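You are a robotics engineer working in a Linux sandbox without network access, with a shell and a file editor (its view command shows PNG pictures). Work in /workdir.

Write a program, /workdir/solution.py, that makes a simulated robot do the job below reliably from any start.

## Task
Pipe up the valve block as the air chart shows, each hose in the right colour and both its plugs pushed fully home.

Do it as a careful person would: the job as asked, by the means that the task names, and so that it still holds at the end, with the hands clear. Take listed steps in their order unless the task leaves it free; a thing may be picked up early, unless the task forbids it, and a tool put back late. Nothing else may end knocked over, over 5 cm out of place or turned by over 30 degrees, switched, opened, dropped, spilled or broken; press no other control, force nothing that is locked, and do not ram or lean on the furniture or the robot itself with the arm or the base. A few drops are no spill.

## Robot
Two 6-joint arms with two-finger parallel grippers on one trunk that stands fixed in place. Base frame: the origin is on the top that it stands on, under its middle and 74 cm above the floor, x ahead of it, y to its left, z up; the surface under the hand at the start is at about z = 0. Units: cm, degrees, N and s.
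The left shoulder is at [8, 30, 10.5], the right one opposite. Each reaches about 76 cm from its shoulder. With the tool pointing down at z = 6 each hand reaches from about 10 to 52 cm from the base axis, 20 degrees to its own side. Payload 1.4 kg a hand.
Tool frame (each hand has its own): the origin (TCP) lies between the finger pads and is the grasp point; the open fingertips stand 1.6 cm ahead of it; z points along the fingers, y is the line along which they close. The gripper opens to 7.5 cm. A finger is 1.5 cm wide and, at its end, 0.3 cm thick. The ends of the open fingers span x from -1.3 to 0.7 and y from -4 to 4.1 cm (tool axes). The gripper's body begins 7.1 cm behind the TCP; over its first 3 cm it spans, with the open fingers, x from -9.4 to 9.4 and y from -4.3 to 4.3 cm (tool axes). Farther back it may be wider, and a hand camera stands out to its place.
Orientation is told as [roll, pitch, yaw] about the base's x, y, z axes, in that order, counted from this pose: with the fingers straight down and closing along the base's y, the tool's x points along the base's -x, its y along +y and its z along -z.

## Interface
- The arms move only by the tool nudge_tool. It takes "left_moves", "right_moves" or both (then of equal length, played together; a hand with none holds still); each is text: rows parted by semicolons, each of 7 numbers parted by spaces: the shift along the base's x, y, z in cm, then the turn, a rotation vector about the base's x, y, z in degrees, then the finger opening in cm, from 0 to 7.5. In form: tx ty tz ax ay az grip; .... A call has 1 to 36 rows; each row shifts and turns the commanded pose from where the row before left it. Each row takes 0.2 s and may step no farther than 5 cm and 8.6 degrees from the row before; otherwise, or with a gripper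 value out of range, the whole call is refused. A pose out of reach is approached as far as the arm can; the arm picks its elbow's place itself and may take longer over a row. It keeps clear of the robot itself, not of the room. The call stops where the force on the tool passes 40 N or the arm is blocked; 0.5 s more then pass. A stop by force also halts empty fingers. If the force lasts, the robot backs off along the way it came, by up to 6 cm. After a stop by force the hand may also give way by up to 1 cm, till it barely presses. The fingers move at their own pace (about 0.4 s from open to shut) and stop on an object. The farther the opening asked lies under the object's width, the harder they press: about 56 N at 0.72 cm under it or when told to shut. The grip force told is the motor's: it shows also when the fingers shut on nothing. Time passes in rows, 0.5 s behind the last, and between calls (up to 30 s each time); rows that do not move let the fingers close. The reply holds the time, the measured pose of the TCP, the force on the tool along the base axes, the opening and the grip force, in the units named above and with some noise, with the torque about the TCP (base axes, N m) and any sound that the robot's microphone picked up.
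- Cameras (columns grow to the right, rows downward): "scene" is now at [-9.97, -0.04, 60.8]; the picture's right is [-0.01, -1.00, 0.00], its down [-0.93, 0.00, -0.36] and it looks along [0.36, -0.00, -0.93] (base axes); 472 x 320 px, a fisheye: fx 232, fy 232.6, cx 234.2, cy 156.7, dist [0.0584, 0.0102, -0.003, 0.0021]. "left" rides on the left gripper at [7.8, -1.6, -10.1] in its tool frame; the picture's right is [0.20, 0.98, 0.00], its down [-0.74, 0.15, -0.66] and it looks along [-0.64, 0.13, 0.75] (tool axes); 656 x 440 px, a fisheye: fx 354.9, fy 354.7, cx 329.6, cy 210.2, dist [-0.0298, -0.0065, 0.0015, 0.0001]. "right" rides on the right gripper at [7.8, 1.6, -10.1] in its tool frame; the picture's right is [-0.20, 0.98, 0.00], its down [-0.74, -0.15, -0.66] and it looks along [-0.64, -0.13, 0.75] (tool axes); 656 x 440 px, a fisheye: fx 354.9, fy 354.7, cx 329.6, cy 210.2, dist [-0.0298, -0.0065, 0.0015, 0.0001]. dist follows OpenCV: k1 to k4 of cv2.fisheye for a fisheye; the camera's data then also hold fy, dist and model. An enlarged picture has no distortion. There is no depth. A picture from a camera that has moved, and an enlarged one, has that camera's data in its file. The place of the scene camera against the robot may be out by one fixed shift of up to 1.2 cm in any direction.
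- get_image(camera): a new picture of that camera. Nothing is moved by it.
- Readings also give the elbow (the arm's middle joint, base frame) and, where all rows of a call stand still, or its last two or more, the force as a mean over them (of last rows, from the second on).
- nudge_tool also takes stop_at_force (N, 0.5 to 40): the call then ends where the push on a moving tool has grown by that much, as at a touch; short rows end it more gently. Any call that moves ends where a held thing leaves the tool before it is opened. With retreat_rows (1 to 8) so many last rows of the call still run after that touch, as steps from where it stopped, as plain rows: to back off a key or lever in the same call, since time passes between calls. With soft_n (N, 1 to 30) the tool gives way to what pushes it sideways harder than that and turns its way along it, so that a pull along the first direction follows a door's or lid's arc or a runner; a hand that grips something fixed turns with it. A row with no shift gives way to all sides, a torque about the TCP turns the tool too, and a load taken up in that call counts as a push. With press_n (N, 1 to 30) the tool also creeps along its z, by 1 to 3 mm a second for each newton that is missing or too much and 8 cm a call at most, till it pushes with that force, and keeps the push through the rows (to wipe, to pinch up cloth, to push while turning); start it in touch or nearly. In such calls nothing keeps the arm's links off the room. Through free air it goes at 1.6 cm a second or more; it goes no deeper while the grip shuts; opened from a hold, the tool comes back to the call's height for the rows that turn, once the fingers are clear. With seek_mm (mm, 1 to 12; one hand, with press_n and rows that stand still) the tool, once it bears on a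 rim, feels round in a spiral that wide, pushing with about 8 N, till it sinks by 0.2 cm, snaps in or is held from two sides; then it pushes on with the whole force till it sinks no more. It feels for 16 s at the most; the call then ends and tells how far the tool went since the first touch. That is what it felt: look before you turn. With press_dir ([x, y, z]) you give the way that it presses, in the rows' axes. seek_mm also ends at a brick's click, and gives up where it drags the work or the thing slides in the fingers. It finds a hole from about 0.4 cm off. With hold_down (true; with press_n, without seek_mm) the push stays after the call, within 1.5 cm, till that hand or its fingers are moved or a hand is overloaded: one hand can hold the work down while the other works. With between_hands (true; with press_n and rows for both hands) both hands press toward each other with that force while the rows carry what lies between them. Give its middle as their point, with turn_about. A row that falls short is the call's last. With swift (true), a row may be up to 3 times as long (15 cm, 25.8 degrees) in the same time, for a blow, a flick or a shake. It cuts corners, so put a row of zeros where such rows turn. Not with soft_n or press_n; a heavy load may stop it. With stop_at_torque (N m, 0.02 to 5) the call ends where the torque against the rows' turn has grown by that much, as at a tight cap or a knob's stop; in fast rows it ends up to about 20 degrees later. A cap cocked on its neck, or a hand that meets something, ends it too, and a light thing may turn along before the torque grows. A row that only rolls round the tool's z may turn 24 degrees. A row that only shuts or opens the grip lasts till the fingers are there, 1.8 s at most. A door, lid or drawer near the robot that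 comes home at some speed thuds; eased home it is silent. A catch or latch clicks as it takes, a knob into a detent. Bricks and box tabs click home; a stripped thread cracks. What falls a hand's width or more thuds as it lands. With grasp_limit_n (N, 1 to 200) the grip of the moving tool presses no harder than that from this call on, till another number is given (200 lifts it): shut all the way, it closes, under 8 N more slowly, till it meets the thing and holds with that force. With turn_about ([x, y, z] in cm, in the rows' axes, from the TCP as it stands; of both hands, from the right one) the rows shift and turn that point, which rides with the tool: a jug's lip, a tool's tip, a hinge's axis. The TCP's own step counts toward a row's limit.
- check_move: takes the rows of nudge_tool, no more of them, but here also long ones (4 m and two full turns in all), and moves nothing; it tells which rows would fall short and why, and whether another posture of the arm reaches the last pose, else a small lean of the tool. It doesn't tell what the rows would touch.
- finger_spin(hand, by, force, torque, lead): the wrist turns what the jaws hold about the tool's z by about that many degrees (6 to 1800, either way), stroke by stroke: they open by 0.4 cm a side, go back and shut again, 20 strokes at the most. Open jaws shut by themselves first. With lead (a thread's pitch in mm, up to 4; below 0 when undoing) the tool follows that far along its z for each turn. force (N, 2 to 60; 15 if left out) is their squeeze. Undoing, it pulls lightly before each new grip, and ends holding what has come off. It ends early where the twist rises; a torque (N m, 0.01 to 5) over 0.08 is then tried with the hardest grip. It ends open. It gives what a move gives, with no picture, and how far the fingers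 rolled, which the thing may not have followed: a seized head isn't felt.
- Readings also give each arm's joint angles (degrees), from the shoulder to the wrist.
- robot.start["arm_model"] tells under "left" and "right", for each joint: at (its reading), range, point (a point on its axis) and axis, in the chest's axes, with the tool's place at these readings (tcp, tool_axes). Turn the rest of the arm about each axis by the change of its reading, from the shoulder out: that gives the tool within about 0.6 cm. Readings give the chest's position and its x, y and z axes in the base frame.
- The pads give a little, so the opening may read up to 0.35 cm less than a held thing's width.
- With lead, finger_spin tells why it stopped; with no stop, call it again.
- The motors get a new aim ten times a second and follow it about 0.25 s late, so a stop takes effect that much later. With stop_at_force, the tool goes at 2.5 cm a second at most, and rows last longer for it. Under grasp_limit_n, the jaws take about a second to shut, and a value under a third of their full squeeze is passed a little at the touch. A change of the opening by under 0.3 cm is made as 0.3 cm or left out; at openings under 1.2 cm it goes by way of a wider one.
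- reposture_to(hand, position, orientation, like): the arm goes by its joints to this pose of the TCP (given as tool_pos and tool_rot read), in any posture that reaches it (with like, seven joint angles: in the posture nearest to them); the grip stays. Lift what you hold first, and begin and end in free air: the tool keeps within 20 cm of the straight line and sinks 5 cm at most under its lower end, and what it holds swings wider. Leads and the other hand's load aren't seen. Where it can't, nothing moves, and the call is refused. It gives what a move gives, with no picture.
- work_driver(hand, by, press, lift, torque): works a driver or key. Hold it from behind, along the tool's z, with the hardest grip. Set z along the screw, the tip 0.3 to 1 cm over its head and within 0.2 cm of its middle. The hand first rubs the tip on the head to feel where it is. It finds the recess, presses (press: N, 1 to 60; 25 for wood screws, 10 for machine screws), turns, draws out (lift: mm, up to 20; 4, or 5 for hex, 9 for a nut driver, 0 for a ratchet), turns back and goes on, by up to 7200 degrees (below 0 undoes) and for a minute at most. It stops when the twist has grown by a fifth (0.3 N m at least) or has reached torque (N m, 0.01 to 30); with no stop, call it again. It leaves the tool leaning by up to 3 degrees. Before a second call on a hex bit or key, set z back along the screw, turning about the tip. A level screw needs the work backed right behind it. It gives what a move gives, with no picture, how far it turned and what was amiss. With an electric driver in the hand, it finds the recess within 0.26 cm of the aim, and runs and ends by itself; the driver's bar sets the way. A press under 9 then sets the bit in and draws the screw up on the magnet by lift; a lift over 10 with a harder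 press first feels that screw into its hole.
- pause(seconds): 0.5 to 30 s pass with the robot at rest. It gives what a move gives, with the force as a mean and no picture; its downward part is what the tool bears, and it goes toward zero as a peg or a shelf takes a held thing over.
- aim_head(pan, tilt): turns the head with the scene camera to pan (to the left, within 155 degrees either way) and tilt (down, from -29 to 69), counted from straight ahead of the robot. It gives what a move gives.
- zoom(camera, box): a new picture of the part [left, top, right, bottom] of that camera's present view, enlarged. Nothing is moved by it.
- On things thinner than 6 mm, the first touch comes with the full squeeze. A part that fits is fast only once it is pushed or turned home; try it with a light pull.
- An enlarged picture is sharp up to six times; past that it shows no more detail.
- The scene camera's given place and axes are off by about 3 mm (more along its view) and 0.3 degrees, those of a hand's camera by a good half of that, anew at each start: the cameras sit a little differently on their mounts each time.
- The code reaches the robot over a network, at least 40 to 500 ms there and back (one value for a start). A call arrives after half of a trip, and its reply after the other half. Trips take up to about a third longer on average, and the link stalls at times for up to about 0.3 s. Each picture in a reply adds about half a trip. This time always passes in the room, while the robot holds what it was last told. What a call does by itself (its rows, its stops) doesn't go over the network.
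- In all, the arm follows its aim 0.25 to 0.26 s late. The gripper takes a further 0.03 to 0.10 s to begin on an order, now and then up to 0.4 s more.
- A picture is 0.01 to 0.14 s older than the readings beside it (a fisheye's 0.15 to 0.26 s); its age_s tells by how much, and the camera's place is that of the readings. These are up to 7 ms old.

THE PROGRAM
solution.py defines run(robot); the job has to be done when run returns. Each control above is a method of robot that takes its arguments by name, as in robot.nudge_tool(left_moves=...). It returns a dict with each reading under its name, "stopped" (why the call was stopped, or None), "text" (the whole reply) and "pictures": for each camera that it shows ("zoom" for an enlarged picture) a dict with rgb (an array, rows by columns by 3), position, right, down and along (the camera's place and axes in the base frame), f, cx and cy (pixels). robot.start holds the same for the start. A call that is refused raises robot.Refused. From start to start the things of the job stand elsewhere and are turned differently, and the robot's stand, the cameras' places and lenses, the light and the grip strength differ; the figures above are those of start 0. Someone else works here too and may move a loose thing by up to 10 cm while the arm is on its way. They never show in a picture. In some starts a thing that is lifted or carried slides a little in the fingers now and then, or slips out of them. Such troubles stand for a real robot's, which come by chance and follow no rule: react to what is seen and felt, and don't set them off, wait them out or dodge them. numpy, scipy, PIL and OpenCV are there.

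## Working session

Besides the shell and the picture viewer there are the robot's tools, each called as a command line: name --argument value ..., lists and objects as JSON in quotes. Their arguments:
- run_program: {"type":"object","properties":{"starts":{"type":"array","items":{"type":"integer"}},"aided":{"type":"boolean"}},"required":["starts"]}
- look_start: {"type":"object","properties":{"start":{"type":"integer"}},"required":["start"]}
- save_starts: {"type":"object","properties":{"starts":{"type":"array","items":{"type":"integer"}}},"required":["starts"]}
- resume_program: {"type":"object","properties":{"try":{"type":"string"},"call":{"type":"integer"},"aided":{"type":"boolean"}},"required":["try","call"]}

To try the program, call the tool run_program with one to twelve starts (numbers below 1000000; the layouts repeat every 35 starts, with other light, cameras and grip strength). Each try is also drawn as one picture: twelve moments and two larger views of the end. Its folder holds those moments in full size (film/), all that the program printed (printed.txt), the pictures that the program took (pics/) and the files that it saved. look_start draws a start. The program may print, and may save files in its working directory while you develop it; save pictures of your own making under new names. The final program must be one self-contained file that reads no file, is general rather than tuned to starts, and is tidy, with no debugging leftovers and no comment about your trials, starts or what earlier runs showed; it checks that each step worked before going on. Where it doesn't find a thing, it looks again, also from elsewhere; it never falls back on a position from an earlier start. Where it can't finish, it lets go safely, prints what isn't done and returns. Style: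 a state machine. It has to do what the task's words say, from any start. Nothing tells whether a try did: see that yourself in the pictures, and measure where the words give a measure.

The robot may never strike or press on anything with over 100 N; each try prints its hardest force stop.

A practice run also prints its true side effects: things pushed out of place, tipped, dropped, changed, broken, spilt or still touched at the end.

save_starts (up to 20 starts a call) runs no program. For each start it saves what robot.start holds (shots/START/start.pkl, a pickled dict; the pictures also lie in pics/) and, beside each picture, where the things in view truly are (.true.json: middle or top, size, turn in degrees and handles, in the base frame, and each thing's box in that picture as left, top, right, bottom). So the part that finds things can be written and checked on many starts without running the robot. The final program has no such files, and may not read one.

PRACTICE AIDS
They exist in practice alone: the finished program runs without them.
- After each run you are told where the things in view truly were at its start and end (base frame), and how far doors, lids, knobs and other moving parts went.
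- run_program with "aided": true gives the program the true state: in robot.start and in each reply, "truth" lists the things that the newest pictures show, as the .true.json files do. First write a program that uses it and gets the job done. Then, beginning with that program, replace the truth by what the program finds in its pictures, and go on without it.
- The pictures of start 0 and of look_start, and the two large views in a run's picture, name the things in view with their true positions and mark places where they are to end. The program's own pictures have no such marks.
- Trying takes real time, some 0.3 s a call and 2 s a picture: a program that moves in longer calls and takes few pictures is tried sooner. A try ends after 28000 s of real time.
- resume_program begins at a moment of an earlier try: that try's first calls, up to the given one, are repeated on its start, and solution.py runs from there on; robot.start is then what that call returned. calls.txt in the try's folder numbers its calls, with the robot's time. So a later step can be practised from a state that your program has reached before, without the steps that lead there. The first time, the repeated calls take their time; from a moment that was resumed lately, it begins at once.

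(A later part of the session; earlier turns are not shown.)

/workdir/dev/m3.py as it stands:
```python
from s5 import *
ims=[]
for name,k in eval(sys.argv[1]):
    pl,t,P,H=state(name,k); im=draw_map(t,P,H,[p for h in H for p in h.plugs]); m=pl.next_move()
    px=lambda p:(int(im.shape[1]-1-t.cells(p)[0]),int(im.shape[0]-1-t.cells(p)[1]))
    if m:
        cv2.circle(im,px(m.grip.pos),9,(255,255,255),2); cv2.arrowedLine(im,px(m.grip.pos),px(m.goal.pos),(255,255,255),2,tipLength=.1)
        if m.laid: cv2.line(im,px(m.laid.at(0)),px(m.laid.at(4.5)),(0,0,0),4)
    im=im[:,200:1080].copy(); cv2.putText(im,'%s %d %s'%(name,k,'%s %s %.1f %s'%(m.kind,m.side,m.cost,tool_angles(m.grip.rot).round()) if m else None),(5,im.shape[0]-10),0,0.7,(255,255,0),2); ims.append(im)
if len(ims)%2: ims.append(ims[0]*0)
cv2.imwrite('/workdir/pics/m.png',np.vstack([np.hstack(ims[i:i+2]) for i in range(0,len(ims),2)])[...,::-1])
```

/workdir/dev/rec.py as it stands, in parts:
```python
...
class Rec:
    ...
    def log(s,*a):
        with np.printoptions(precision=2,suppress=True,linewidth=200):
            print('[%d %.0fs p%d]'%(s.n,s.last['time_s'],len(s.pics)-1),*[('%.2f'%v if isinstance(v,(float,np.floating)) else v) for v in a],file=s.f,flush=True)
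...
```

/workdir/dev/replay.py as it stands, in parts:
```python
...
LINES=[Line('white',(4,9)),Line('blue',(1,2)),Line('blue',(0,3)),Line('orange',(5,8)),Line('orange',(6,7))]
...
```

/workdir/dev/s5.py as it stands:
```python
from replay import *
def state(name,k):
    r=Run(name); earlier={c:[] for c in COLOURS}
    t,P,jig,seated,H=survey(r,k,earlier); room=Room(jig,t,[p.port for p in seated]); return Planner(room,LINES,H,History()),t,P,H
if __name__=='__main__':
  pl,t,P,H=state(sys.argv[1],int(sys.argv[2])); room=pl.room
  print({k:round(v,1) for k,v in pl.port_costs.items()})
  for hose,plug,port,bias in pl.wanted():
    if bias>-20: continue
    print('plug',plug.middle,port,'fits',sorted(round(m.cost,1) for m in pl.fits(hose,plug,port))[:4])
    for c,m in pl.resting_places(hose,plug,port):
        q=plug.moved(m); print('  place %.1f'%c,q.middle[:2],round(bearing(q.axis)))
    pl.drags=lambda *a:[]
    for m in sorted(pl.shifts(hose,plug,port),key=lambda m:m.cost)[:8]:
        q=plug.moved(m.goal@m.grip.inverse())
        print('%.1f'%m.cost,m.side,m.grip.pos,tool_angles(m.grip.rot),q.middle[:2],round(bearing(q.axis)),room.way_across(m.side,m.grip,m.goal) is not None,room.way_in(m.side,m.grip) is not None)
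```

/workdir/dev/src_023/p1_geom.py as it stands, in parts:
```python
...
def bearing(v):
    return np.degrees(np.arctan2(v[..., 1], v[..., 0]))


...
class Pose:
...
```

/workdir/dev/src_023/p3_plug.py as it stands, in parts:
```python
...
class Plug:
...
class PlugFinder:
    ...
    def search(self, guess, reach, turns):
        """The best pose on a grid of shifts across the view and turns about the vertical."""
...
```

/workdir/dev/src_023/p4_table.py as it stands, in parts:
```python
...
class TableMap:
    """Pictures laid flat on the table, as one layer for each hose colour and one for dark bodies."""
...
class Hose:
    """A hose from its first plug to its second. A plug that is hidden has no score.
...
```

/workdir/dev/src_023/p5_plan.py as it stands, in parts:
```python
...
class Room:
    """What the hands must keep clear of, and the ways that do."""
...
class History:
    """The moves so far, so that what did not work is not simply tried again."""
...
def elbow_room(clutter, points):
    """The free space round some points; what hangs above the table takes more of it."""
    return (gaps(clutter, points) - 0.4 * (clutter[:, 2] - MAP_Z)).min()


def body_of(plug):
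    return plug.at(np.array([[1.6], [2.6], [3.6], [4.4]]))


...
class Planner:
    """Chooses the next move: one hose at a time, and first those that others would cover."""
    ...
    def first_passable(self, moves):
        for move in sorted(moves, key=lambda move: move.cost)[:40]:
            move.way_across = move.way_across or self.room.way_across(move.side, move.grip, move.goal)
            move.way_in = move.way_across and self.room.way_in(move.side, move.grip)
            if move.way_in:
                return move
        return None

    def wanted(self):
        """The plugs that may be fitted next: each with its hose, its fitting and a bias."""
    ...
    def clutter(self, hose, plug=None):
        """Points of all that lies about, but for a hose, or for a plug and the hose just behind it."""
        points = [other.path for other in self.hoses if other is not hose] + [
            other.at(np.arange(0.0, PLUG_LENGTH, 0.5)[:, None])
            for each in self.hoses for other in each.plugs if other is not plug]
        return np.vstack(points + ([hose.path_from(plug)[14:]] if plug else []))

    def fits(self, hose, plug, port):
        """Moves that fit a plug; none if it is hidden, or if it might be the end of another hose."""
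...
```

View /workdir/pics/m.png

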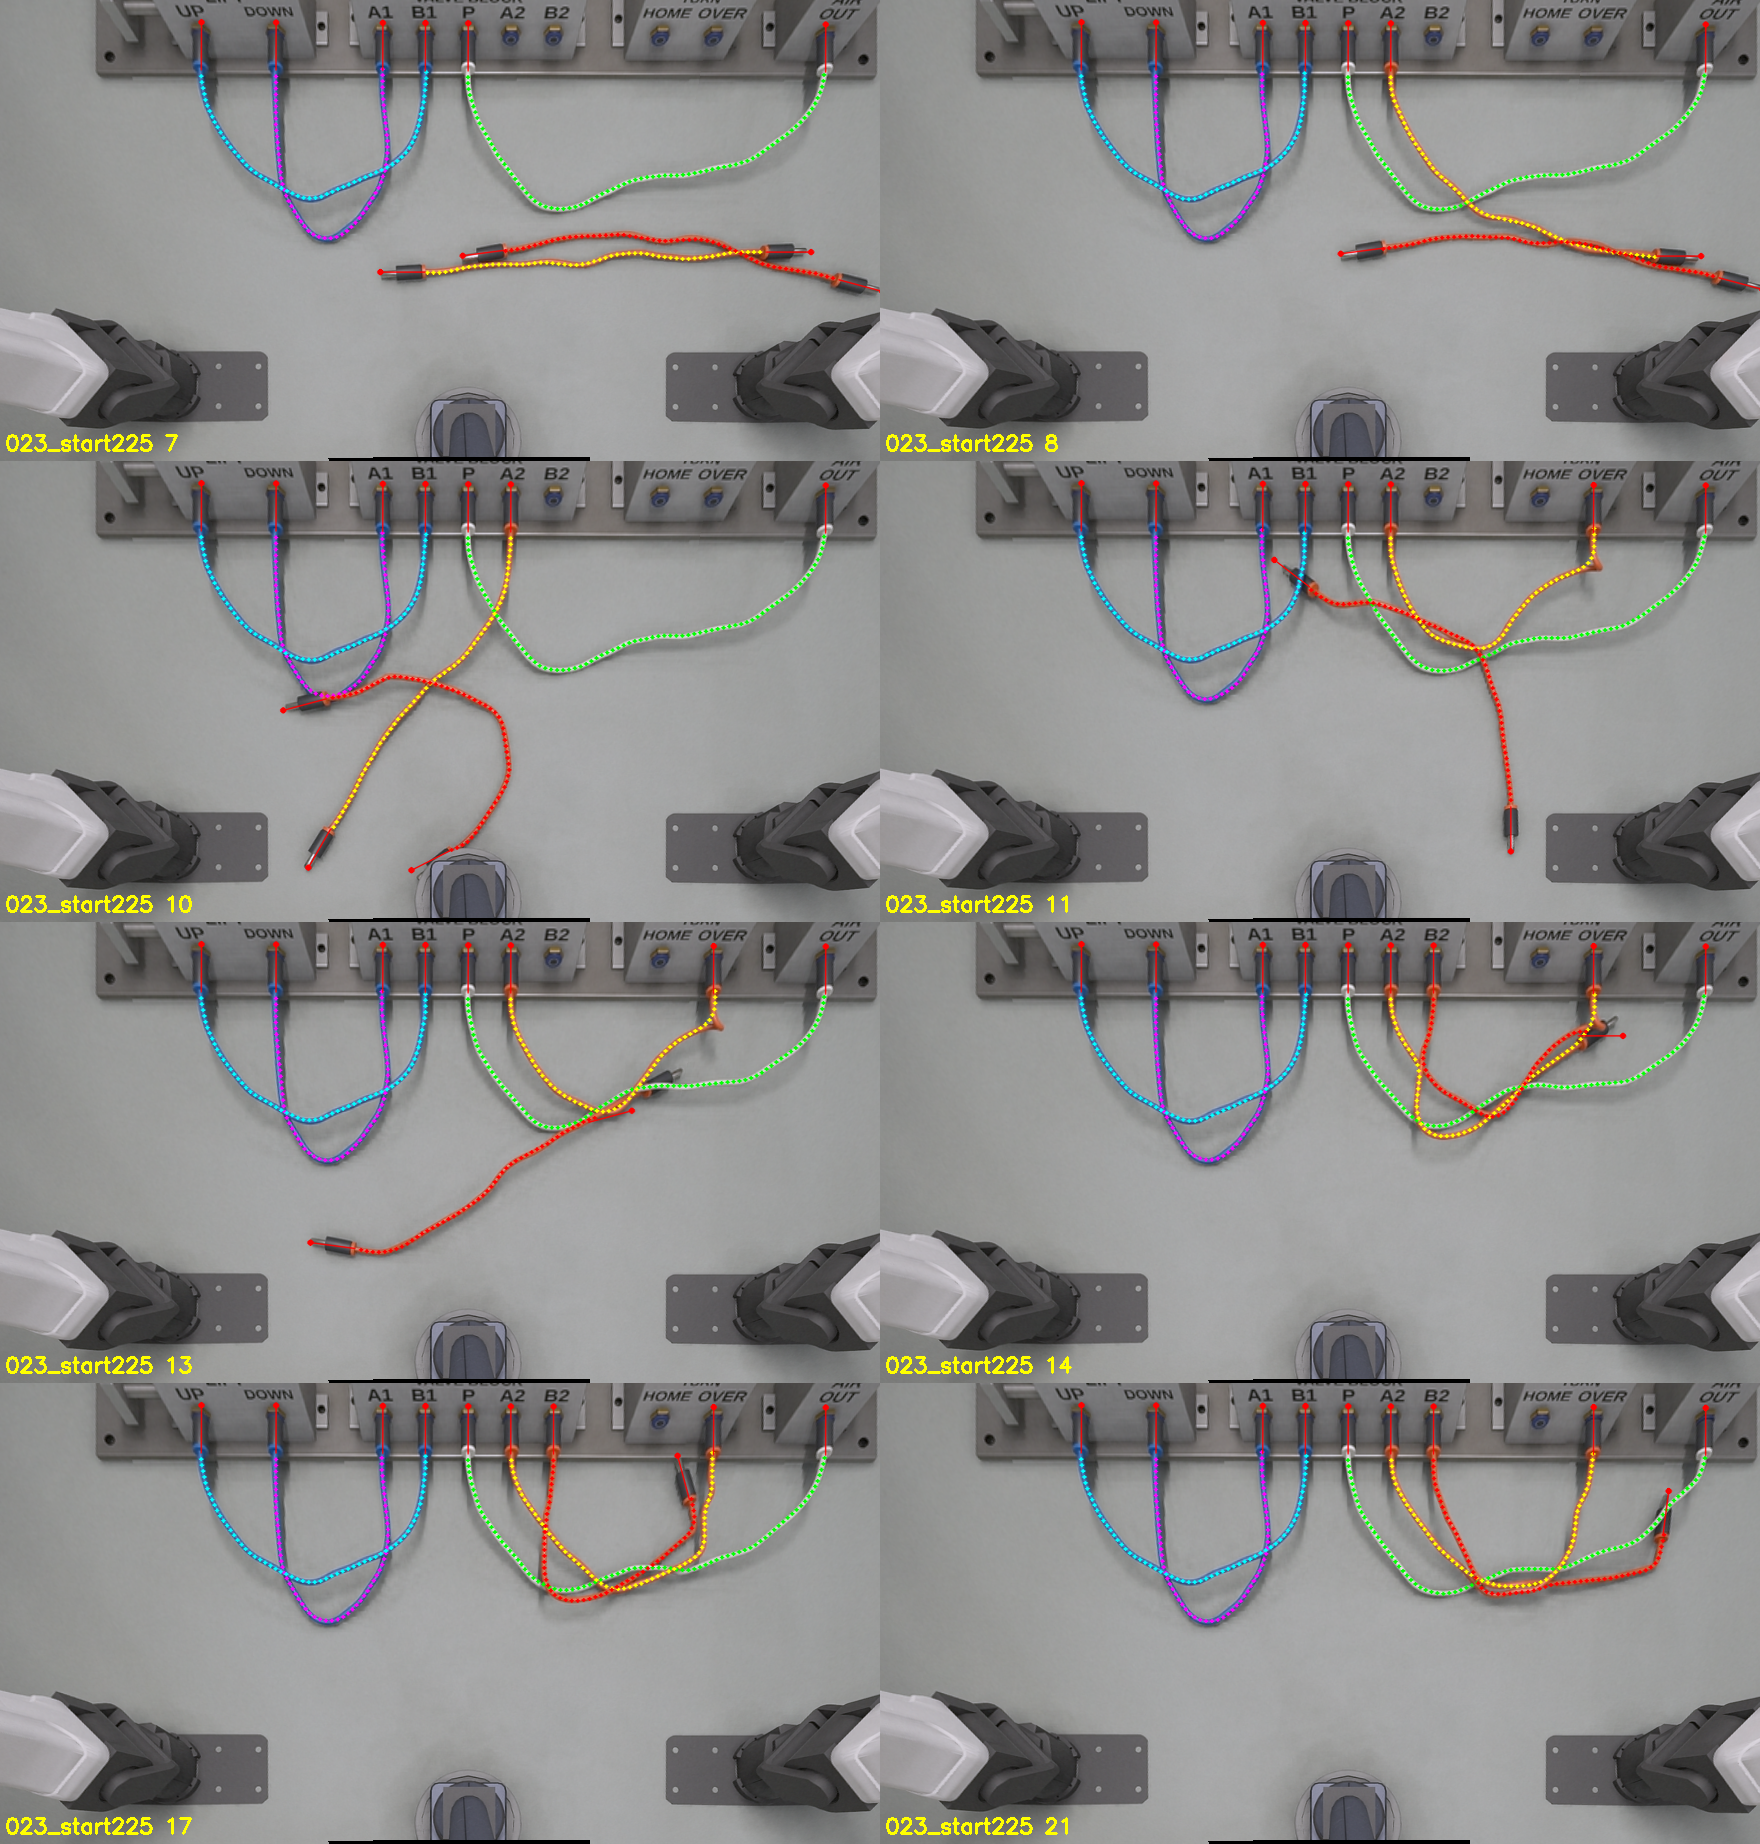

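```bash
cd /workdir/dev; cat > w6.py <<'EOF'
"""for all shift moves in logs: shift cost, best fit cost at that time"""
from s5 import *
import re
def one(name):
    r=Run(name); out=[]; L=open(r.dir+'/log.txt').read().split('\n'); k=-1; moves=[]
    for l in L:
        if 'STATE survey' in l: k+=1
        m=re.search(r'MOVE (\w+) (\S+) (\w+) (\w+) \[(.*?)\].* port (\w+)',l)
        if m: moves.append([k,m[1],float(m[2]),m[4],np.array(m[5].split(),float),''])
        if 'SNAG' in l and moves: moves[-1][5]='!'
    for n,(k,kind,cost,col,mid,sn) in enumerate(moves):
        if kind!='shift' or cost<9 or k>=len(r.surveys): continue
        v=r.surveys[k]; jig=Pose(*v['jig']); H=[Hose([Plug(*p) for p in h['plugs']],h['path'],1,np.zeros((0,3))) for h in v['hoses']]
        P=[r.pic(i) for i in range(v['pic']-2,v['pic']+1)]; t=TableMap(P,np.array([22,2,0]),23,64)
        pl=Planner(Room(jig,t,[p.port for h in H for p in h.plugs if p.port is not None]),LINES,H,History())
        W=[w for w in pl.wanted() if np.linalg.norm(w[1].middle-mid)<0.1]
        if not W: continue
        hose,plug,port,b=min(W,key=lambda w:w[3])
        f=pl.first_passable(pl.fits(hose,plug,port))
        out.append('%s k%d %s(%.0f,%.0f,%.0f) p%d shift %.1f%s fit %s room %.1f | next %s'%(name,k,col[0],*mid[:2],bearing(plug.axis),port,cost,sn,'%.1f'%f.cost if f else None,elbow_room(pl.clutter(hose,plug),body_of(plug)),' '.join('%s%s%.0f%s'%(m[1][0],m[3][0],m[2],m[5]) for m in moves[n+1:n+4])))
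    return out
if __name__=='__main__':
    import multiprocessing as mp
    names=sorted(d[14:] for g in sys.argv[1].split(',') for d in glob.glob('/workdir/runs/'+g))
    with mp.Pool(2) as pool:
        for o in pool.imap(one,names):
            if o: print('\n'.join(o),flush=True)
EOF
python w6.py '021_*,022_*,023_*'; python m3.py "[('023_start225',8),('023_start225',9)]"
```

```text
021_start141 k8 o(26,-3,68) p5 shift 9.6 fit 7.0 room 1.2 | next fo0 so4 fo0
021_start142 k3 o(18,8,90) p6 shift 9.7 fit 8.6 room 1.0 | next fo4 fb1 fb0
021_start148 k6 o(13,18,112) p5 shift 9.0 fit 1.4 room 2.7 | next fo2 fb1 sb17
021_start148 k9 b(13,44,114) p0 shift 17.4 fit None room 6.7 | next sb21! sb15 sb23
021_start148 k10 b(13,43,108) p0 shift 21.1! fit None room 6.8 | next sb15 sb23 sb11
021_start148 k11 b(12,41,108) p0 shift 15.4 fit None room 7.2 | next sb23 sb11 fb8
021_start148 k12 b(12,41,108) p0 shift 22.5 fit None room 7.1 | next sb11 fb8 fw0
021_start148 k13 b(11,32,128) p0 shift 10.7 fit None room 6.5 | next fb8 fw0 sw11
021_start148 k16 w(14,-16,-75) p9 shift 10.7 fit None room 8.4 | next fw1
021_start149 k10 w(33,-14,-83) p9 shift 11.0! fit None room -1.3 | next sw13 sw8! fw0
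021_start149 k11 w(34,-14,-75) p9 shift 12.9 fit None room -1.1 | next sw8! fw0 sw11
021_start149 k14 w(34,-16,15) p9 shift 10.7 fit 13.4 room 0.8 | next fw3 fo1 fo0
021_start154 k5 w(21,-14,-98) p9 shift 11.1 fit None room 2.0 | next sw14 sw14 sw12!
021_start154 k6 w(29,-25,-90) p9 shift 13.8 fit 12.0 room 0.6 | next sw14 sw12! sw12
021_start154 k7 w(27,-18,-90) p9 shift 14.4 fit None room 0.8 | next sw12! sw12 sw6
021_start154 k8 w(24,-9,-75) p9 shift 11.6! fit None room 1.8 | next sw12 sw6 fw9!
021_start154 k9 w(24,-12,-67) p9 shift 11.6 fit None room 0.1 | next sw6 fw9! sw6
021_start154 k16 w(32,-10,0) p9 shift 13.2 fit 11.0 room 0.6 | next sw13 sw9 fw1
021_start154 k17 w(25,-3,23) p9 shift 13.4 fit 9.5 room 0.9 | next sw9 fw1 fo0
021_start154 k18 w(20,3,30) p9 shift 9.1 fit 10.3 room 0.2 | next fw1 fo0 fo0
021_start155 k8 o(18,-33,-105) p8 shift 9.3 fit None room 1.7 | next so12 so12 so8
021_start155 k9 o(23,-31,-98) p8 shift 12.0 fit 8.2 room 1.4 | next so12 so8 fo6!
021_start155 k10 o(18,-21,-90) p8 shift 11.6 fit None room 1.7 | next so8 fo6! so11
021_start155 k13 o(27,-30,-67) p8 shift 10.6 fit 5.4 room 1.5 | next fo6 fo0 fo0
022_start182 k7 b(18,4,-83) p3 shift 9.9 fit 9.0 room 0.8 | next fb0 fw1 sw6!
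022_start182 k11 w(11,-26,-83) p9 shift 12.1 fit None room 8.8 | next fw0
022_start184 k11 w(34,-13,-75) p9 shift 10.6 fit None room -1.4 | next sw2! fw9 sw2
022_start188 k12 o(27,-31,-67) p8 shift 9.8 fit 9.2 room 0.8 | next fo4
022_start189 k5 w(22,-13,-98) p9 shift 11.8 fit None room 1.7 | next sw19 fw4 sb10
022_start189 k6 w(30,-24,-75) p9 shift 18.8 fit 6.6 room 1.4 | next fw4 sb10 sb4!
022_start189 k8 b(25,-5,-135) p3 shift 10.3 fit None room 0.0 | next sb4! sb3 sb14
022_start189 k11 b(27,-3,-135) p0 shift 13.9 fit None room 0.6 | next sb12! sb14 fb0
022_start189 k12 b(28,0,-112) p3 shift 12.4! fit 11.1 room -0.9 | next sb14 fb0 sb1!
022_start189 k13 b(28,-1,-120) p3 shift 13.9 fit 12.3 room -0.3 | next fb0 sb1! sb5
022_start189 k20 b(23,7,-112) p3 shift 12.2! fit 9.0 room 0.3 | next fb10! pw0 sb2
022_start189 k25 b(36,29,-135) p3 shift 21.3! fit None room -1.3 | next fb6 fo2 fo0
023_start212 k4 o(18,8,90) p6 shift 11.1 fit 9.1 room 0.8 | next so7 fo0 fb0
023_start213 k4 b(18,-7,-90) p2 shift 10.0 fit 7.5 room 1.1 | next sb6 sb8 fb9
023_start218 k10 w(12,-17,-83) p9 shift 11.3 fit None room 8.8 | next fw1
023_start224 k8 b(14,41,105) p0 shift 13.4 fit None room 8.3 | next sb13 sb9 sb13
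023_start224 k9 b(13,39,105) p0 shift 13.2 fit None room 8.4 | next sb9 sb13 sb8
023_start224 k10 b(11,34,114) p0 shift 9.4 fit None room 8.5 | next sb13 sb8 fb0
023_start224 k11 b(11,34,110) p0 shift 13.0 fit None room 8.5 | next sb8 fb0 fw0
023_start224 k15 w(25,-14,-90) p9 shift 11.7 fit None room 1.3 | next fw2
023_start225 k8 o(19,-34,-90) p8 shift 13.3 fit None room 0.9 | next so17 fo4 so13
023_start225 k9 o(26,-31,-67) p8 shift 17.1 fit 9.2 room 0.9 | next fo4 so13 pw0
023_start225 k11 o(34,5,53) p6 shift 13.2 fit 13.4 room -1.1 | next pw0 fo1 so15!
023_start225 k14 o(34,-26,-90) p7 shift 15.4! fit 15.2 room -1.3 | next so16! po0 so13!
023_start225 k15 o(35,-24,0) p7 shift 16.0! fit 11.0 room -1.4 | next po0 so13! so19!
023_start225 k17 o(36,-22,15) p7 shift 12.6! fit None room -0.7 | next so19! so17! so16
023_start225 k18 o(36,-24,7) p7 shift 19.2! fit None room -1.5 | next so17! so16 pw0
023_start225 k19 o(34,-30,7) p7 shift 16.6! fit 8.6 room 1.2 | next so16 pw0 so9
023_start225 k20 o(34,-31,0) p7 shift 16.1 fit 12.2 room -0.5 | next pw0 so9 fo5
023_start225 k22 o(32,-32,-8) p7 shift 9.2 fit 9.5 room -1.0 | next fo5
023_start259 k7 b(14,40,105) p0 shift 11.9! fit None room 8.5 | next sb16 sb18 sb7
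023_start259 k8 b(14,40,105) p0 shift 16.2 fit None room 8.5 | next sb18 sb7 fb0
023_start259 k9 b(15,40,105) p0 shift 18.1 fit None room 8.6 | next sb7 fb0 fw0
023_start259 k13 w(25,-16,-98) p9 shift 11.7 fit None room 2.7 | next fw1
```

View /workdir/pics/m.png

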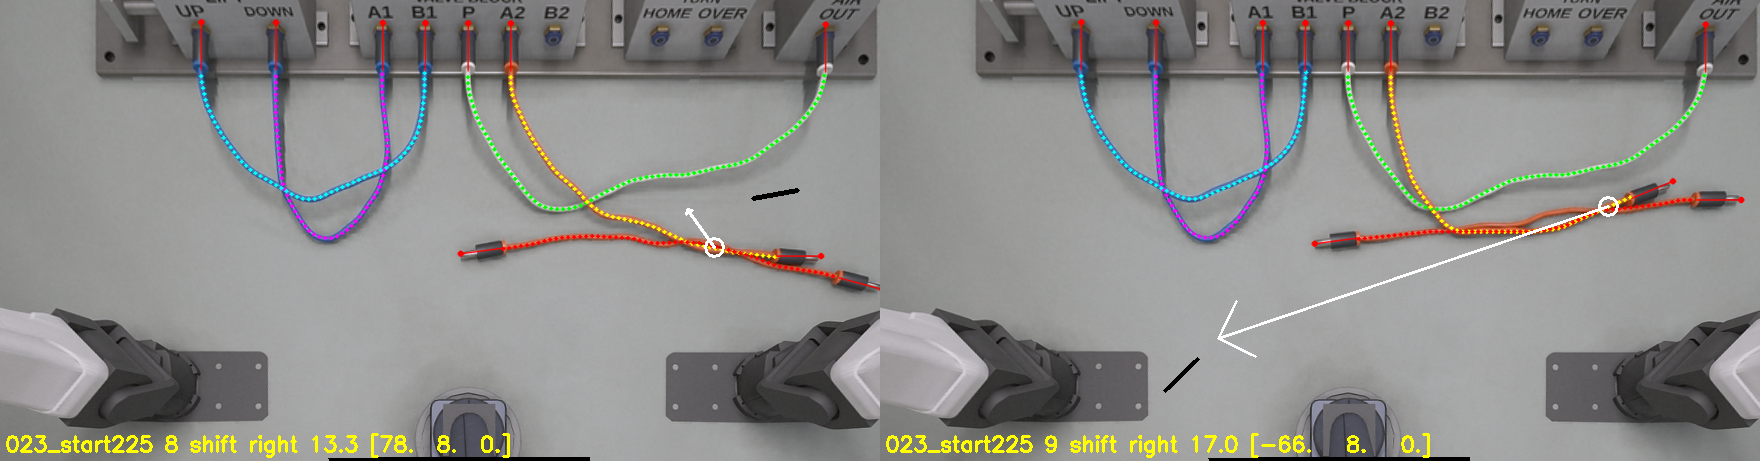

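```bash
cd /workdir/dev; ls; cat src/p5_plan.py
```

```text
a1.py
a2.py
a3.py
a4.py
base.py
build.sh
cam.py
cross.pkl
depths.py
drift.py
e1.py
e2.py
e3.py
e4.py
e5.py
e6.py
e7.py
e8.py
e9.py
grips.py
h1.py
h2.py
h3.py
h4.py
h5.py
h6.py
h7.py
h8.py
held.pkl
held2.pkl
heldrows.pkl
heldrows2.pkl
heldset.py
heldset2.py
heldtest.py
heldtest2.py
lib.py
m1.py
m2.py
m3.py
mont.py
o1.py
o2.py
o3.py
o4.py
o5.py
o6.pkl
o6.py
offrows.pkl
offs.py
probe15.py
rec.py
replay.py
s1.py
s10.py
s11.py
s12.py
s13.py
s14.py
s2.py
s3.py
s4.py
s5.py
s6.py
s7.py
s8.py
s9.py
seq.sh
shiftrows.npy
src
src_014
src_016
src_018
src_019
src_020
src_021
src_022
src_023
sumlog.py
t1.py
t10.py
t11.py
t12.py
t13.py
t14.py
t15.py
t16.py
t17.py
t18.py
t19.py
t2.py
t20.py
t21.py
t22.py
t23.py
t24.py
t25.py
t26.py
t27.py
t28.py
t29.py
t3.py
t4.py
t5.py
t6.py
t7.py
t8.py
t9.py
t_ik.py
tidy.py
tied.pkl
u1.py
u2.py
v.py
w1.py
w2.py
w3.py
w4.py
w5.py
w6.py


# ---------------------------------------------------------------- planning

GRIP_BACK = 3.35
PAD = np.array([0.0, 0.0, 1.1])
FINGER_END = np.array([0.3, 0.0, 1.6])
OPENING = 2.8
STANDOFF = 3.5
LIFT = 7.0
LEAST_MARGIN = 3.0
STIFF_LENGTH = 8.5
BEND_R = 9.0
GRIP_STYLES = [(turn, roll) for turn in (0, -15, 15) for roll in (0, -14, 14)]
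HOSE_STYLES = [(turn, *tilt) for turn in (0, 180) for tilt in ((8, 0), (22, 0), (36, 0), (8, -21), (8, 21))]
LOOKOUTS = [np.array([x, y, z]) for x, y, z in (
    (0, 0, 5.0), (-2, 0, 5.0), (0, 0, 7.0), (2, 0, 5.0), (0, -2.5, 6.0), (0, 2.5, 6.0), (-4, 0, 5.0), (-3, 0, 7.0),
    (0, 0, 9.0), (0, 0, 3.5), (-2.5, 0, 3.5))]
JIG_BOXES = [([-0.3, -41.0, -5.0], [30.0, 37.0, -3.7]), ([0.0, -37.0, -5.0], [30.0, 36.0, 4.6]),
             ([1.5, -41.0, -5.0], [30.0, 37.0, 6.9]), ([2.8, -41.0, -5.0], [30.0, 37.0, 8.6]),
             ([17.0, -26.0, -5.0], [30.0, 26.0, 35.0])]
ROBOT_COLUMNS = np.array([(0.0, 0.0, 5.3, 60.0)] + [
    (base[0], base[1] + aside, 3.7, top)
    for base in ARM_BASE.values() for aside, top in ((0, 16.0), (-6.5, 2.0), (6.5, 2.0))])


def hand_points(side):
    """The outline of the gripper with its camera and wrist, in the tool's frame."""
    fingers = [np.linspace([tip, sign * (OPENING / 2 + 0.3), 1.6], [root, sign * (OPENING / 2 + 2.0), -5.3], 6)
               for tip, root in ((0.7, 1.4), (-1.3, -9.4)) for sign in (-1, 1)]
    rail = itertools.product((1.4, -4.0, -9.4), (-4.3, 0.0, 4.3), (-7.1, -10.1))
    wrist = itertools.product((0.0, -8.8), (-4.0, 4.0), (-15.0, -22.0))
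    camera = np.array([8.8, -1.8 * SIDES[side], -11.2]) + list(itertools.product((-2.0, 0.0, 2.0), repeat=3))
    return np.vstack([*fingers, list(rail), list(wrist), camera])


HAND = {side: hand_points(side) for side in SIDES}


def plug_grip(plug, turn=0.0, roll=0.0):
    """The hand's pose that holds a plug by its body, with the camera over the hose."""
    pitch = np.clip(np.degrees(np.arcsin(plug.axis[2])), -7.0, 7.0)
    rot = tool_axes(bearing(plug.axis) + turn, LEAN + pitch, roll)
    return Pose(plug.at(GRIP_BACK) - rot @ PAD, rot)


def hose_grip(point, along, turn, lean, roll):
    """The hand's pose whose fingertips reach the table on either side of a hose.
    Of a rolled hand's fingers, the lower one is nearer to the hose."""
    rot = tool_axes(bearing(along) + turn, lean, roll)
    return Pose(np.append(point[:2], -0.45) - rot @ FINGER_END + rot[2, 1] * rot[:, 1], rot)


def port_grip(jig, port, depth):
    return plug_grip(plug_in_port(jig, port, None, depth))


def polar_pose(side, radius, outward, height=TRAVEL_Z, lean=30.0):
    azimuth = SIDES[side] * outward
    return Pose(ARM_BASE[side] + radius * heading(azimuth) + height * UP, tool_axes(azimuth, lean))


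def joined(side, poses):
    return [pose for start, goal in zip(poses, poses[1:]) for pose in swung(side, start, goal)]


def parking_poses(side):
    return [polar_pose(side, 30.0, 100.0), polar_pose(side, 39.0, 135.0)]


def way_to_park(side, start):
    yaw, lean, roll = tool_angles(start.rot)
    top = Pose(np.append(start.pos[:2], max(TRAVEL_Z, start.pos[2])), tool_axes(yaw, max(lean, 12.0), roll))
    return straight(start, top) + joined(side, [top] + parking_poses(side))


def turning_pose(side, pose, radius=24.0):
    """A high pose in which the arm swings round its base to where it faces `pose`."""
    return polar_pose(side, radius, SIDES[side] * bearing(pose.place(WRIST) - ARM_BASE[side]), 17.0)


class Room:
    """What the hands must keep clear of, and the ways that do."""

    def __init__(self, jig, table, seated):
        self.jig = jig
        boxes = JIG_BOXES + [port_point(port) + [[-3.3, -0.7, -0.7], [0.0, 0.7, 0.7]] for port in seated]
        totes = jig.local(table.points[table.totes > 0])
        for sign in SIDES.values():
            tote = totes[sign * totes[:, 1] > 42.0]
            if len(tote):
                boxes.append(([*tote[:, :2].min(axis=0) - 0.8, -5.0], [70.0, tote[:, 1].max() + 0.8, 3.2]))
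        self.lows, self.highs = np.array(boxes).swapaxes(0, 1)

    def clearance(self, side, pose):
        """The free space round a hand, less what its true pose may be off by."""
        points = pose.place(HAND[side])[:, None]
        local = self.jig.local(points)
        boxes = np.linalg.norm(np.maximum(np.maximum(self.lows - local, local - self.highs), 0.0), axis=-1)
        columns = np.maximum(np.linalg.norm(points[..., :2] - ROBOT_COLUMNS[:, :2], axis=-1) - ROBOT_COLUMNS[:, 2],
                             points[..., 2] - ROBOT_COLUMNS[:, 3])
        slack = 0.2 + 0.07 * np.linalg.norm(HAND[side], axis=1)
        own = min((columns.min(axis=1) - slack).min(), np.linalg.norm((pose.pos - ARM_BASE[side])[:2]) - 14.3)
        return min((boxes.min(axis=1) - slack).min(), 3.0 * own)

    def awkwardness(self, side, pose):
        """From 0 for an easy pose to about 5 for a tight one; infinite if it cannot be taken."""
        clearance = self.clearance(side, pose)
        margin = min(joint_margin(side, pose), joint_margin(side, pose.shifted(4.0 * UP))) if clearance > 0 else 0.0
        if margin < LEAST_MARGIN:
            return np.inf
        return 2.0 * ramp(margin, 18.0, LEAST_MARGIN) + 2.5 * ramp(clearance, 1.5, 0.0)

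    def passable(self, side, path, room, floor):
        return all(pose.pos[2] > floor and self.clearance(side, pose) > room and joint_margin(side, pose) > 1.5
                   for pose in path)

    def way_in(self, side, grip):
        """Poses that lead from the turning pose to a lookout over `grip`, or None."""
        for offset in LOOKOUTS:
            lookout = grip.shifted(offset)
            if not self.passable(side, [lookout], 1.8, 0.0):
                continue
            for rise, radius in itertools.product((4.0, 2.0, 0.0), (24.0, 30.0, 19.0)):
                above = lookout.shifted(rise * UP)
                turning = turning_pose(side, above, radius)
                path = [turning] + swung(side, turning, above) + [lookout]
                if self.passable(side, path, 1.6, lookout.pos[2] - 0.5):
                    return path
        return None

    def way_out(self, side, start):
        """Poses that lead from `start` up to a turning pose."""
        lifted = start.shifted(2.0 * UP)
        way = self.way_in(side, start)
        if way is None:
            top = lifted if joint_margin(side, lifted) > 1.5 else start
            return [top] + swung(side, top, turning_pose(side, top))
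        return [start.toward(way[-1], 0.2).toward(lifted, 0.7)] + way[::-1]

    def way_across(self, side, start, goal):
        """Poses that lift something from `start`, carry it over and lower it to `goal`, or None."""
        for height, back in itertools.product((LIFT + 1.5, LIFT - 0.5), (0.0, 3.0, 6.0)):
            first, last = (Pose(np.append(pose.pos[:2], height), pose.rot) for pose in (start, goal))
            via = first.shifted(-back * AHEAD)
            for across in (straight(via, last), swung(side, via, last)):
                if self.passable(side, [first, via], 0.0, 0.0) and self.passable(side, across[1:], 0.7, 6.0):
                    return [first, via] + across + [goal]
        return None


@dataclass
class Move:
    """One trip of a hand: it fits a plug, pushes home a half-fitted one, or only shifts a hose."""
    kind: str
    cost: float
    side: str
    plug: Plug
    grip: Pose
    goal: Pose = None
    port: int = None
    style: tuple = (0.0, 0.0)
    laid: Plug = None
    way_in: list = None
    way_across: list = None


class History:
    """The moves so far, so that what did not work is not simply tried again."""

    def __init__(self):
        self.failed, self.shifts = [], []
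        self.moves = self.fruitless = 0

    def setback(self, kind, side, place, port=None):
        """The cost of trying again what has failed before at this place or fitting."""
        return sum((2.0 + 2.5 * (move.side == side)) * (np.linalg.norm(move.grip.pos - place) < 3.0)
                   + (port is not None and (move.side, move.port) == (side, port))
                   for move in self.failed if move.kind == kind)

    def staleness(self, plug, laid):
        """The cost of sending a plug the same way again from the same place."""
        return sum(5.0 * ramp(np.linalg.norm(move.laid.middle - laid.middle), 10.0, 3.0) for move in self.shifts
                   if move.plug.colour == plug.colour and np.linalg.norm(move.plug.middle - plug.middle) < 4.0)


def elbow_room(clutter, points):
    """The free space round some points; what hangs above the table takes more of it."""
    return (gaps(clutter, points) - 0.4 * (clutter[:, 2] - MAP_Z)).min()


def body_of(plug):
    return plug.at(np.array([[1.6], [2.6], [3.6], [4.4]]))


def crowding(clutter, plug):
    return 9.0 * ramp(elbow_room(clutter, body_of(plug)), 2.1, 0.9)


def straying(hose, shift):
    """The cost of moving a hose's plugs out to the sides, toward the table's edge or behind the parked arms."""
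    def beyond(point):
        return max(abs(point[1]) - np.interp(point[0], (12.0, 18.0), (35.0, 46.0)), 0.0)

    change = sum(beyond(plug.middle + shift) - beyond(plug.middle) for plug in hose.loose())
    return max(2.0 * change, 0.3 * change)


def curling(hose, plug, port):
    """The cost of fitting a hose's second plug from the wrong side, which leaves a curl in it."""
    seats = [other.port for other in hose.plugs if other.port is not None]
    return sum(4.0 for seat in seats if plug.axis[1] * (PORT_Y[port] - PORT_Y[seat]) < 0 and plug.axis[0] < 0.85)


def nearness(jig, points):
    """From 0 to 1, how close to the blocks points lie, where hanging hoses keep the fingers out."""
    return ramp(jig.local(points)[:, 0], -15.0, -5.0)


def shut_in(jig, points, ports, margin):
    """From 0 to 1, how hard points are to get at once a hose joins two fittings."""
    y = jig.local(points)[:, 1]
    return (nearness(jig, points) * (y > PORT_Y[max(ports)] - margin) * (y < PORT_Y[min(ports)] + margin)).max()


def loop_of(jig, line):
    """Roughly where the hose of a line will lie once it is fitted."""
    first, last = PORT_Y[list(line.ports)]
    depth = np.sqrt(max(2 * (HOSE_LENGTH[line.colour] / np.pi) ** 2 - (first - last) ** 2 / 4, 25.0))
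    angles = np.linspace(0.0, np.pi, 60)
    return jig.place(np.column_stack([HOME_DEPTH - PLUG_LENGTH - depth * np.sin(angles),
                                      last + (first - last) * np.cos(angles / 2) ** 2,
                                      (MAP_Z - PORT_Z) * np.sin(angles)]))


def tied_plug(seat, bend, slack):
    """Where the free plug lies if a hose leaves its fitting, bends by an angle and runs straight on."""
    length, out, arc = HOSE_LENGTH[seat.colour], bearing(-seat.axis), np.radians(abs(bend))
    corner = seat.at(PLUG_LENGTH + 0.1 * length) + 2 * BEND_R * np.sin(arc / 2) * heading(out + bend / 2)
    middle = corner + (0.9 * length + 1.5 - BEND_R * arc - slack) * heading(out + bend)
    return Plug(seat.colour, np.append(middle[:2], BODY_R), heading(out + bend))


def layings(plug, other):
    """Ways to lay down one plug of a hose, each with where it may spring to and a cost of its own."""
    if other.port is not None:
        for bend, slack in itertools.product(range(-110, 111, 5), (0.0, 4.0, 8.0)):
            yield tied_plug(other, bend, slack), tied_plug(other, 0.94 * bend, 0.4 * slack), 0.25 * slack
        return
    for x, y, extra in itertools.product(np.arange(12.0, 29.0, 3.0), np.arange(-24.0, 25.0, 4.0), (0, -25, 25)):
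        middle = np.array([x, plug.middle[1] + y, BODY_R])
        before, after = plug.middle - other.middle, middle - other.middle
        laid = Plug(plug.colour, middle, heading(bearing(plug.axis) + bearing(after) - bearing(before) + extra))
        sprung = Plug(plug.colour, middle + 0.35 * (before - after), unit(2 * laid.axis + plug.axis))
        yield laid, sprung, 0.1 * max(np.linalg.norm(before) - np.linalg.norm(after), 0.0) + abs(extra) / 30.0


class Planner:
    """Chooses the next move: one hose at a time, and first those that others would cover."""

    def __init__(self, room, lines, hoses, history):
        self.room, self.lines, self.hoses, self.history = room, lines, hoses, history
        self.port_costs = {(side, port): room.awkwardness(side, port_grip(room.jig, port, -STANDOFF))
                           + ramp(joint_margin(side, port_grip(room.jig, port, HOME_DEPTH)), 25.0, 10.0) * 3.0
                           for side in SIDES for port in range(len(PORT_Y))}

    def next_move(self):
        """An easy fit if there is one, else a shift that makes it easy, else any fit."""
        shift_cost, options = 5.5 + self.history.fruitless, collections.defaultdict(list)
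        for hose, plug, port, bias in self.wanted():
            fits = list(self.fits(hose, plug, port))
            easy = [move for move in fits if move.cost < shift_cost]
            options[bias + min((move.cost for move in easy), default=0.0)].append(easy)
            options[bias + shift_cost].append(self.shifts(hose, plug, port))
            options[bias + shift_cost + 20.0].append(fits)
        moves = (self.first_passable(itertools.chain(*options[rank])) for rank in sorted(options))
        return next(filter(None, moves), None)

    def first_passable(self, moves):
        for move in sorted(moves, key=lambda move: move.cost)[:40]:
            move.way_across = move.way_across or self.room.way_across(move.side, move.grip, move.goal)
            move.way_in = move.way_across and self.room.way_in(move.side, move.grip)
            if move.way_in:
                return move
        return None

    def wanted(self):
        """The plugs that may be fitted next: each with its hose, its fitting and a bias."""
        taken = {plug.port for hose in self.hoses for plug in hose.plugs}
        begun = {hose.colour for hose in self.hoses if len(hose.loose()) == 1}
        for hose, line in itertools.product(self.hoses, self.lines):
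            ports = [port for port in line.ports if port not in taken]
            if line.colour != hose.colour or len(ports) != len(hose.loose()):
                continue
            if len(ports) == 1 and any(plug.port in line.ports for plug in hose.plugs):
                yield hose, hose.loose()[0], ports[0], 5.0 * self.history.fruitless - 40.0
            elif len(ports) == 2 and hose.colour not in begun:
                ends = list(zip(sorted(hose.plugs, key=lambda plug: -plug.middle[1]), ports))
                snarls = [self.snarl(hose, plug, port) for plug, port in ends]
                for (plug, port), snarl in zip(ends, snarls):
                    yield hose, plug, port, self.hindrance(hose, line) + snarl - min(snarls)

    def hindrance(self, hose, line):
        """The cost of fitting a hose before the other loose ones: it may shut them in, bury their
        plugs, or drag them along from underneath."""
        jig, loop = self.room.jig, loop_of(self.room.jig, line)
        cost = 2.5 * ramp(hose.path[:, 0].mean(), 34.0, 14.0)
        for other in self.hoses:
            if other is not hose and other.loose():
                bodies = [body_of(plug) for plug in other.loose()]
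                points = np.vstack([other.path, *bodies])
                cost += (6.0 + 0.2 * np.ptp(loop[:, 1])) * shut_in(jig, points, line.ports, 2.0)
                cost += sum((3.0 + 3.0 * nearness(jig, body).max()) * ramp(elbow_room(loop, body), 3.2, 1.0)
                            for body in bodies)
                cost += 4.0 * (gaps(hose.covered, points) < 0.8).any()
        return cost

    def snarl(self, hose, plug, port):
        """The cost of beginning a hose with this plug: the hose may hook round what lies across it,
        and its other plug may be left shut in."""
        jig, other = self.room.jig, hose.other(plug)
        hooks = (jig.local(hose.covered)[:, 1] - PORT_Y[port]) * np.sign(plug.middle[1] - other.middle[1])
        tail = np.vstack([hose.path_from(other)[:10], body_of(other)])
        trapped = [shut_in(jig, tail, [end.port for end in each.plugs], 5.0) for each in self.hoses if not each.loose()]
        return 0.6 * hooks.max(initial=0.0) * nearness(jig, hose.covered).max(initial=0.0) + 9.0 * max(trapped, default=0.0)

    def clutter(self, hose, plug=None):
        """Points of all that lies about, but for a hose, or for a plug and the hose just behind it."""
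        points = [other.path for other in self.hoses if other is not hose] + [
            other.at(np.arange(0.0, PLUG_LENGTH, 0.5)[:, None])
            for each in self.hoses for other in each.plugs if other is not plug]
        return np.vstack(points + ([hose.path_from(plug)[14:]] if plug else []))

    def fits(self, hose, plug, port):
        """Moves that fit a plug; none if it is hidden, or if it might be the end of another hose."""
        open_lines = (sum(line.colour == hose.colour for line in self.lines)
                      - sum(other.colour == hose.colour and not other.loose() for other in self.hoses))
        if not plug.score or (len(hose.loose()) == 1 and open_lines > 1 and hose.verdict < 1):
            return
        common = (crowding(self.clutter(hose, plug), plug) + curling(hose, plug, port) + 0.01 * abs(PORT_Y[port])
                  + 2.0 * ramp(plug.score, 0.7, 0.3))
        for side, style in itertools.product(SIDES, GRIP_STYLES):
            grip = plug_grip(plug, *style)
            cost = (common + np.abs(style).sum() / 15.0 + self.history.setback("fit", side, grip.pos, port)
                    + self.room.awkwardness(side, grip) + self.port_costs[side, port])
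            if np.isfinite(cost):
                yield Move("fit", cost, side, plug, grip, port_grip(self.room.jig, port, -STANDOFF), port, style)

    def push_for(self, plug):
        grip, standoff = plug_grip(plug), port_grip(self.room.jig, plug.port, -STANDOFF)
        costs = {side: self.port_costs[side, plug.port] + self.history.setback("push", side, grip.pos) for side in SIDES}
        return self.first_passable(Move("push", cost, side, plug, grip, port=plug.port, way_across=[standoff])
                                   for side, cost in costs.items() if np.isfinite(cost))

    def resting_places(self, hose, plug, port):
        """Places where a plug would be easy to take, or else nearer to its fitting; each with its cost.
        The longer nothing is fitted, the more the choice varies."""
        whims, clutter = np.random.default_rng(self.history.moves), self.clutter(hose, plug)
        for laid, sprung, cost in layings(plug, hose.other(plug)):
            distance = np.linalg.norm(laid.middle - plug.middle)
            if distance < 4.0 or min(laid.middle[0], sprung.middle[0]) < 6.0:
                continue
            outcomes = [sprung] + [laid.moved(ORIGIN.shifted(slip * AHEAD)) for slip in (-1.5, 1.5)]
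            eases = [np.minimum([self.room.awkwardness(side, plug_grip(each)) for each in outcomes],
                                (8.0, np.inf, np.inf)).mean() + self.port_costs[side, port] for side in SIDES]
            cost += min(*eases, 7.0 + 0.2 * np.linalg.norm(self.room.jig.local(laid.middle) - port_point(port)))
            cost += np.mean([crowding(clutter, each) for each in [laid] + outcomes]) + 0.06 * distance
            cost += straying(hose, laid.middle - plug.middle) + curling(hose, laid, port)
            cost += self.history.staleness(plug, laid)
            yield cost + whims.uniform(0.0, np.clip(self.history.fruitless - 2, 0, 4)), laid

    def lays(self, places, back, style):
        """Goals that steer a plug to its places. Far back, the hose is too limp to do that well."""
        for cost, laid in places:
            goal = hose_grip(laid.at(PLUG_LENGTH + back), laid.axis, *style)
            yield cost + 0.6 * max(back - STIFF_LENGTH, 0.0), laid, goal

    def drags(self, hose, plug, grip):
        """Goals that only draw a plug along behind the hand."""
        for length, veer in itertools.product((10.0, 6.0), (0.0, -40.0, 40.0)):
            pull = ORIGIN.shifted(length * heading(bearing(grip.pos - plug.middle) + veer))
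            laid, goal = plug.moved(pull), pull @ grip
            cost = 13.0 - length / 2 + abs(veer) / 40.0 + 0.2 * abs(goal.pos[0] - 22.0)
            yield cost + straying(hose, pull.pos) + self.history.staleness(plug, laid), laid, goal

    def shifts(self, hose, plug, port):
        """Moves that take a hose behind its plug and lay the plug somewhere else."""
        path, clutter = hose.path_from(plug), self.clutter(hose)
        places = sorted(self.resting_places(hose, plug, port), key=itemgetter(0))
        for index, side, style in itertools.product(range(4, min(len(path) - 2, 44), 2), SIDES, HOSE_STYLES):
            rest = (len(path) - index) * TRACE_STEP
            back = max((index + 1) * TRACE_STEP, HOSE_LENGTH[plug.colour] - rest)
            grip = hose_grip(path[index], path[index - 2] - path[index + 2], *style)
            common = (self.room.awkwardness(side, grip) + self.history.setback("shift", side, grip.pos) + 0.25 * back
                      + style[1] / 30.0 + abs(style[2]) / 10.0 + 9.0 * ramp(elbow_room(clutter, path[[index]]), 2.4, 1.0))
            if path[index, 2] > 1.5 or not np.isfinite(common):
                continue
            tether = rest - 2.5 if len(hose.loose()) == 1 else np.inf
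            drags = sorted(self.drags(hose, plug, grip), key=itemgetter(0))
            ways = heapq.merge(self.lays(places, back, style), drags, key=itemgetter(0))
            moves = (Move("shift", common + cost, side, plug, grip, goal.shifted(0.9 * UP), laid=laid)
                     for cost, laid, goal in ways
                     if np.linalg.norm(goal.pos - path[-1]) < tether and self.room.awkwardness(side, goal) < 3.0)
            yield from itertools.islice(moves, 2)
```

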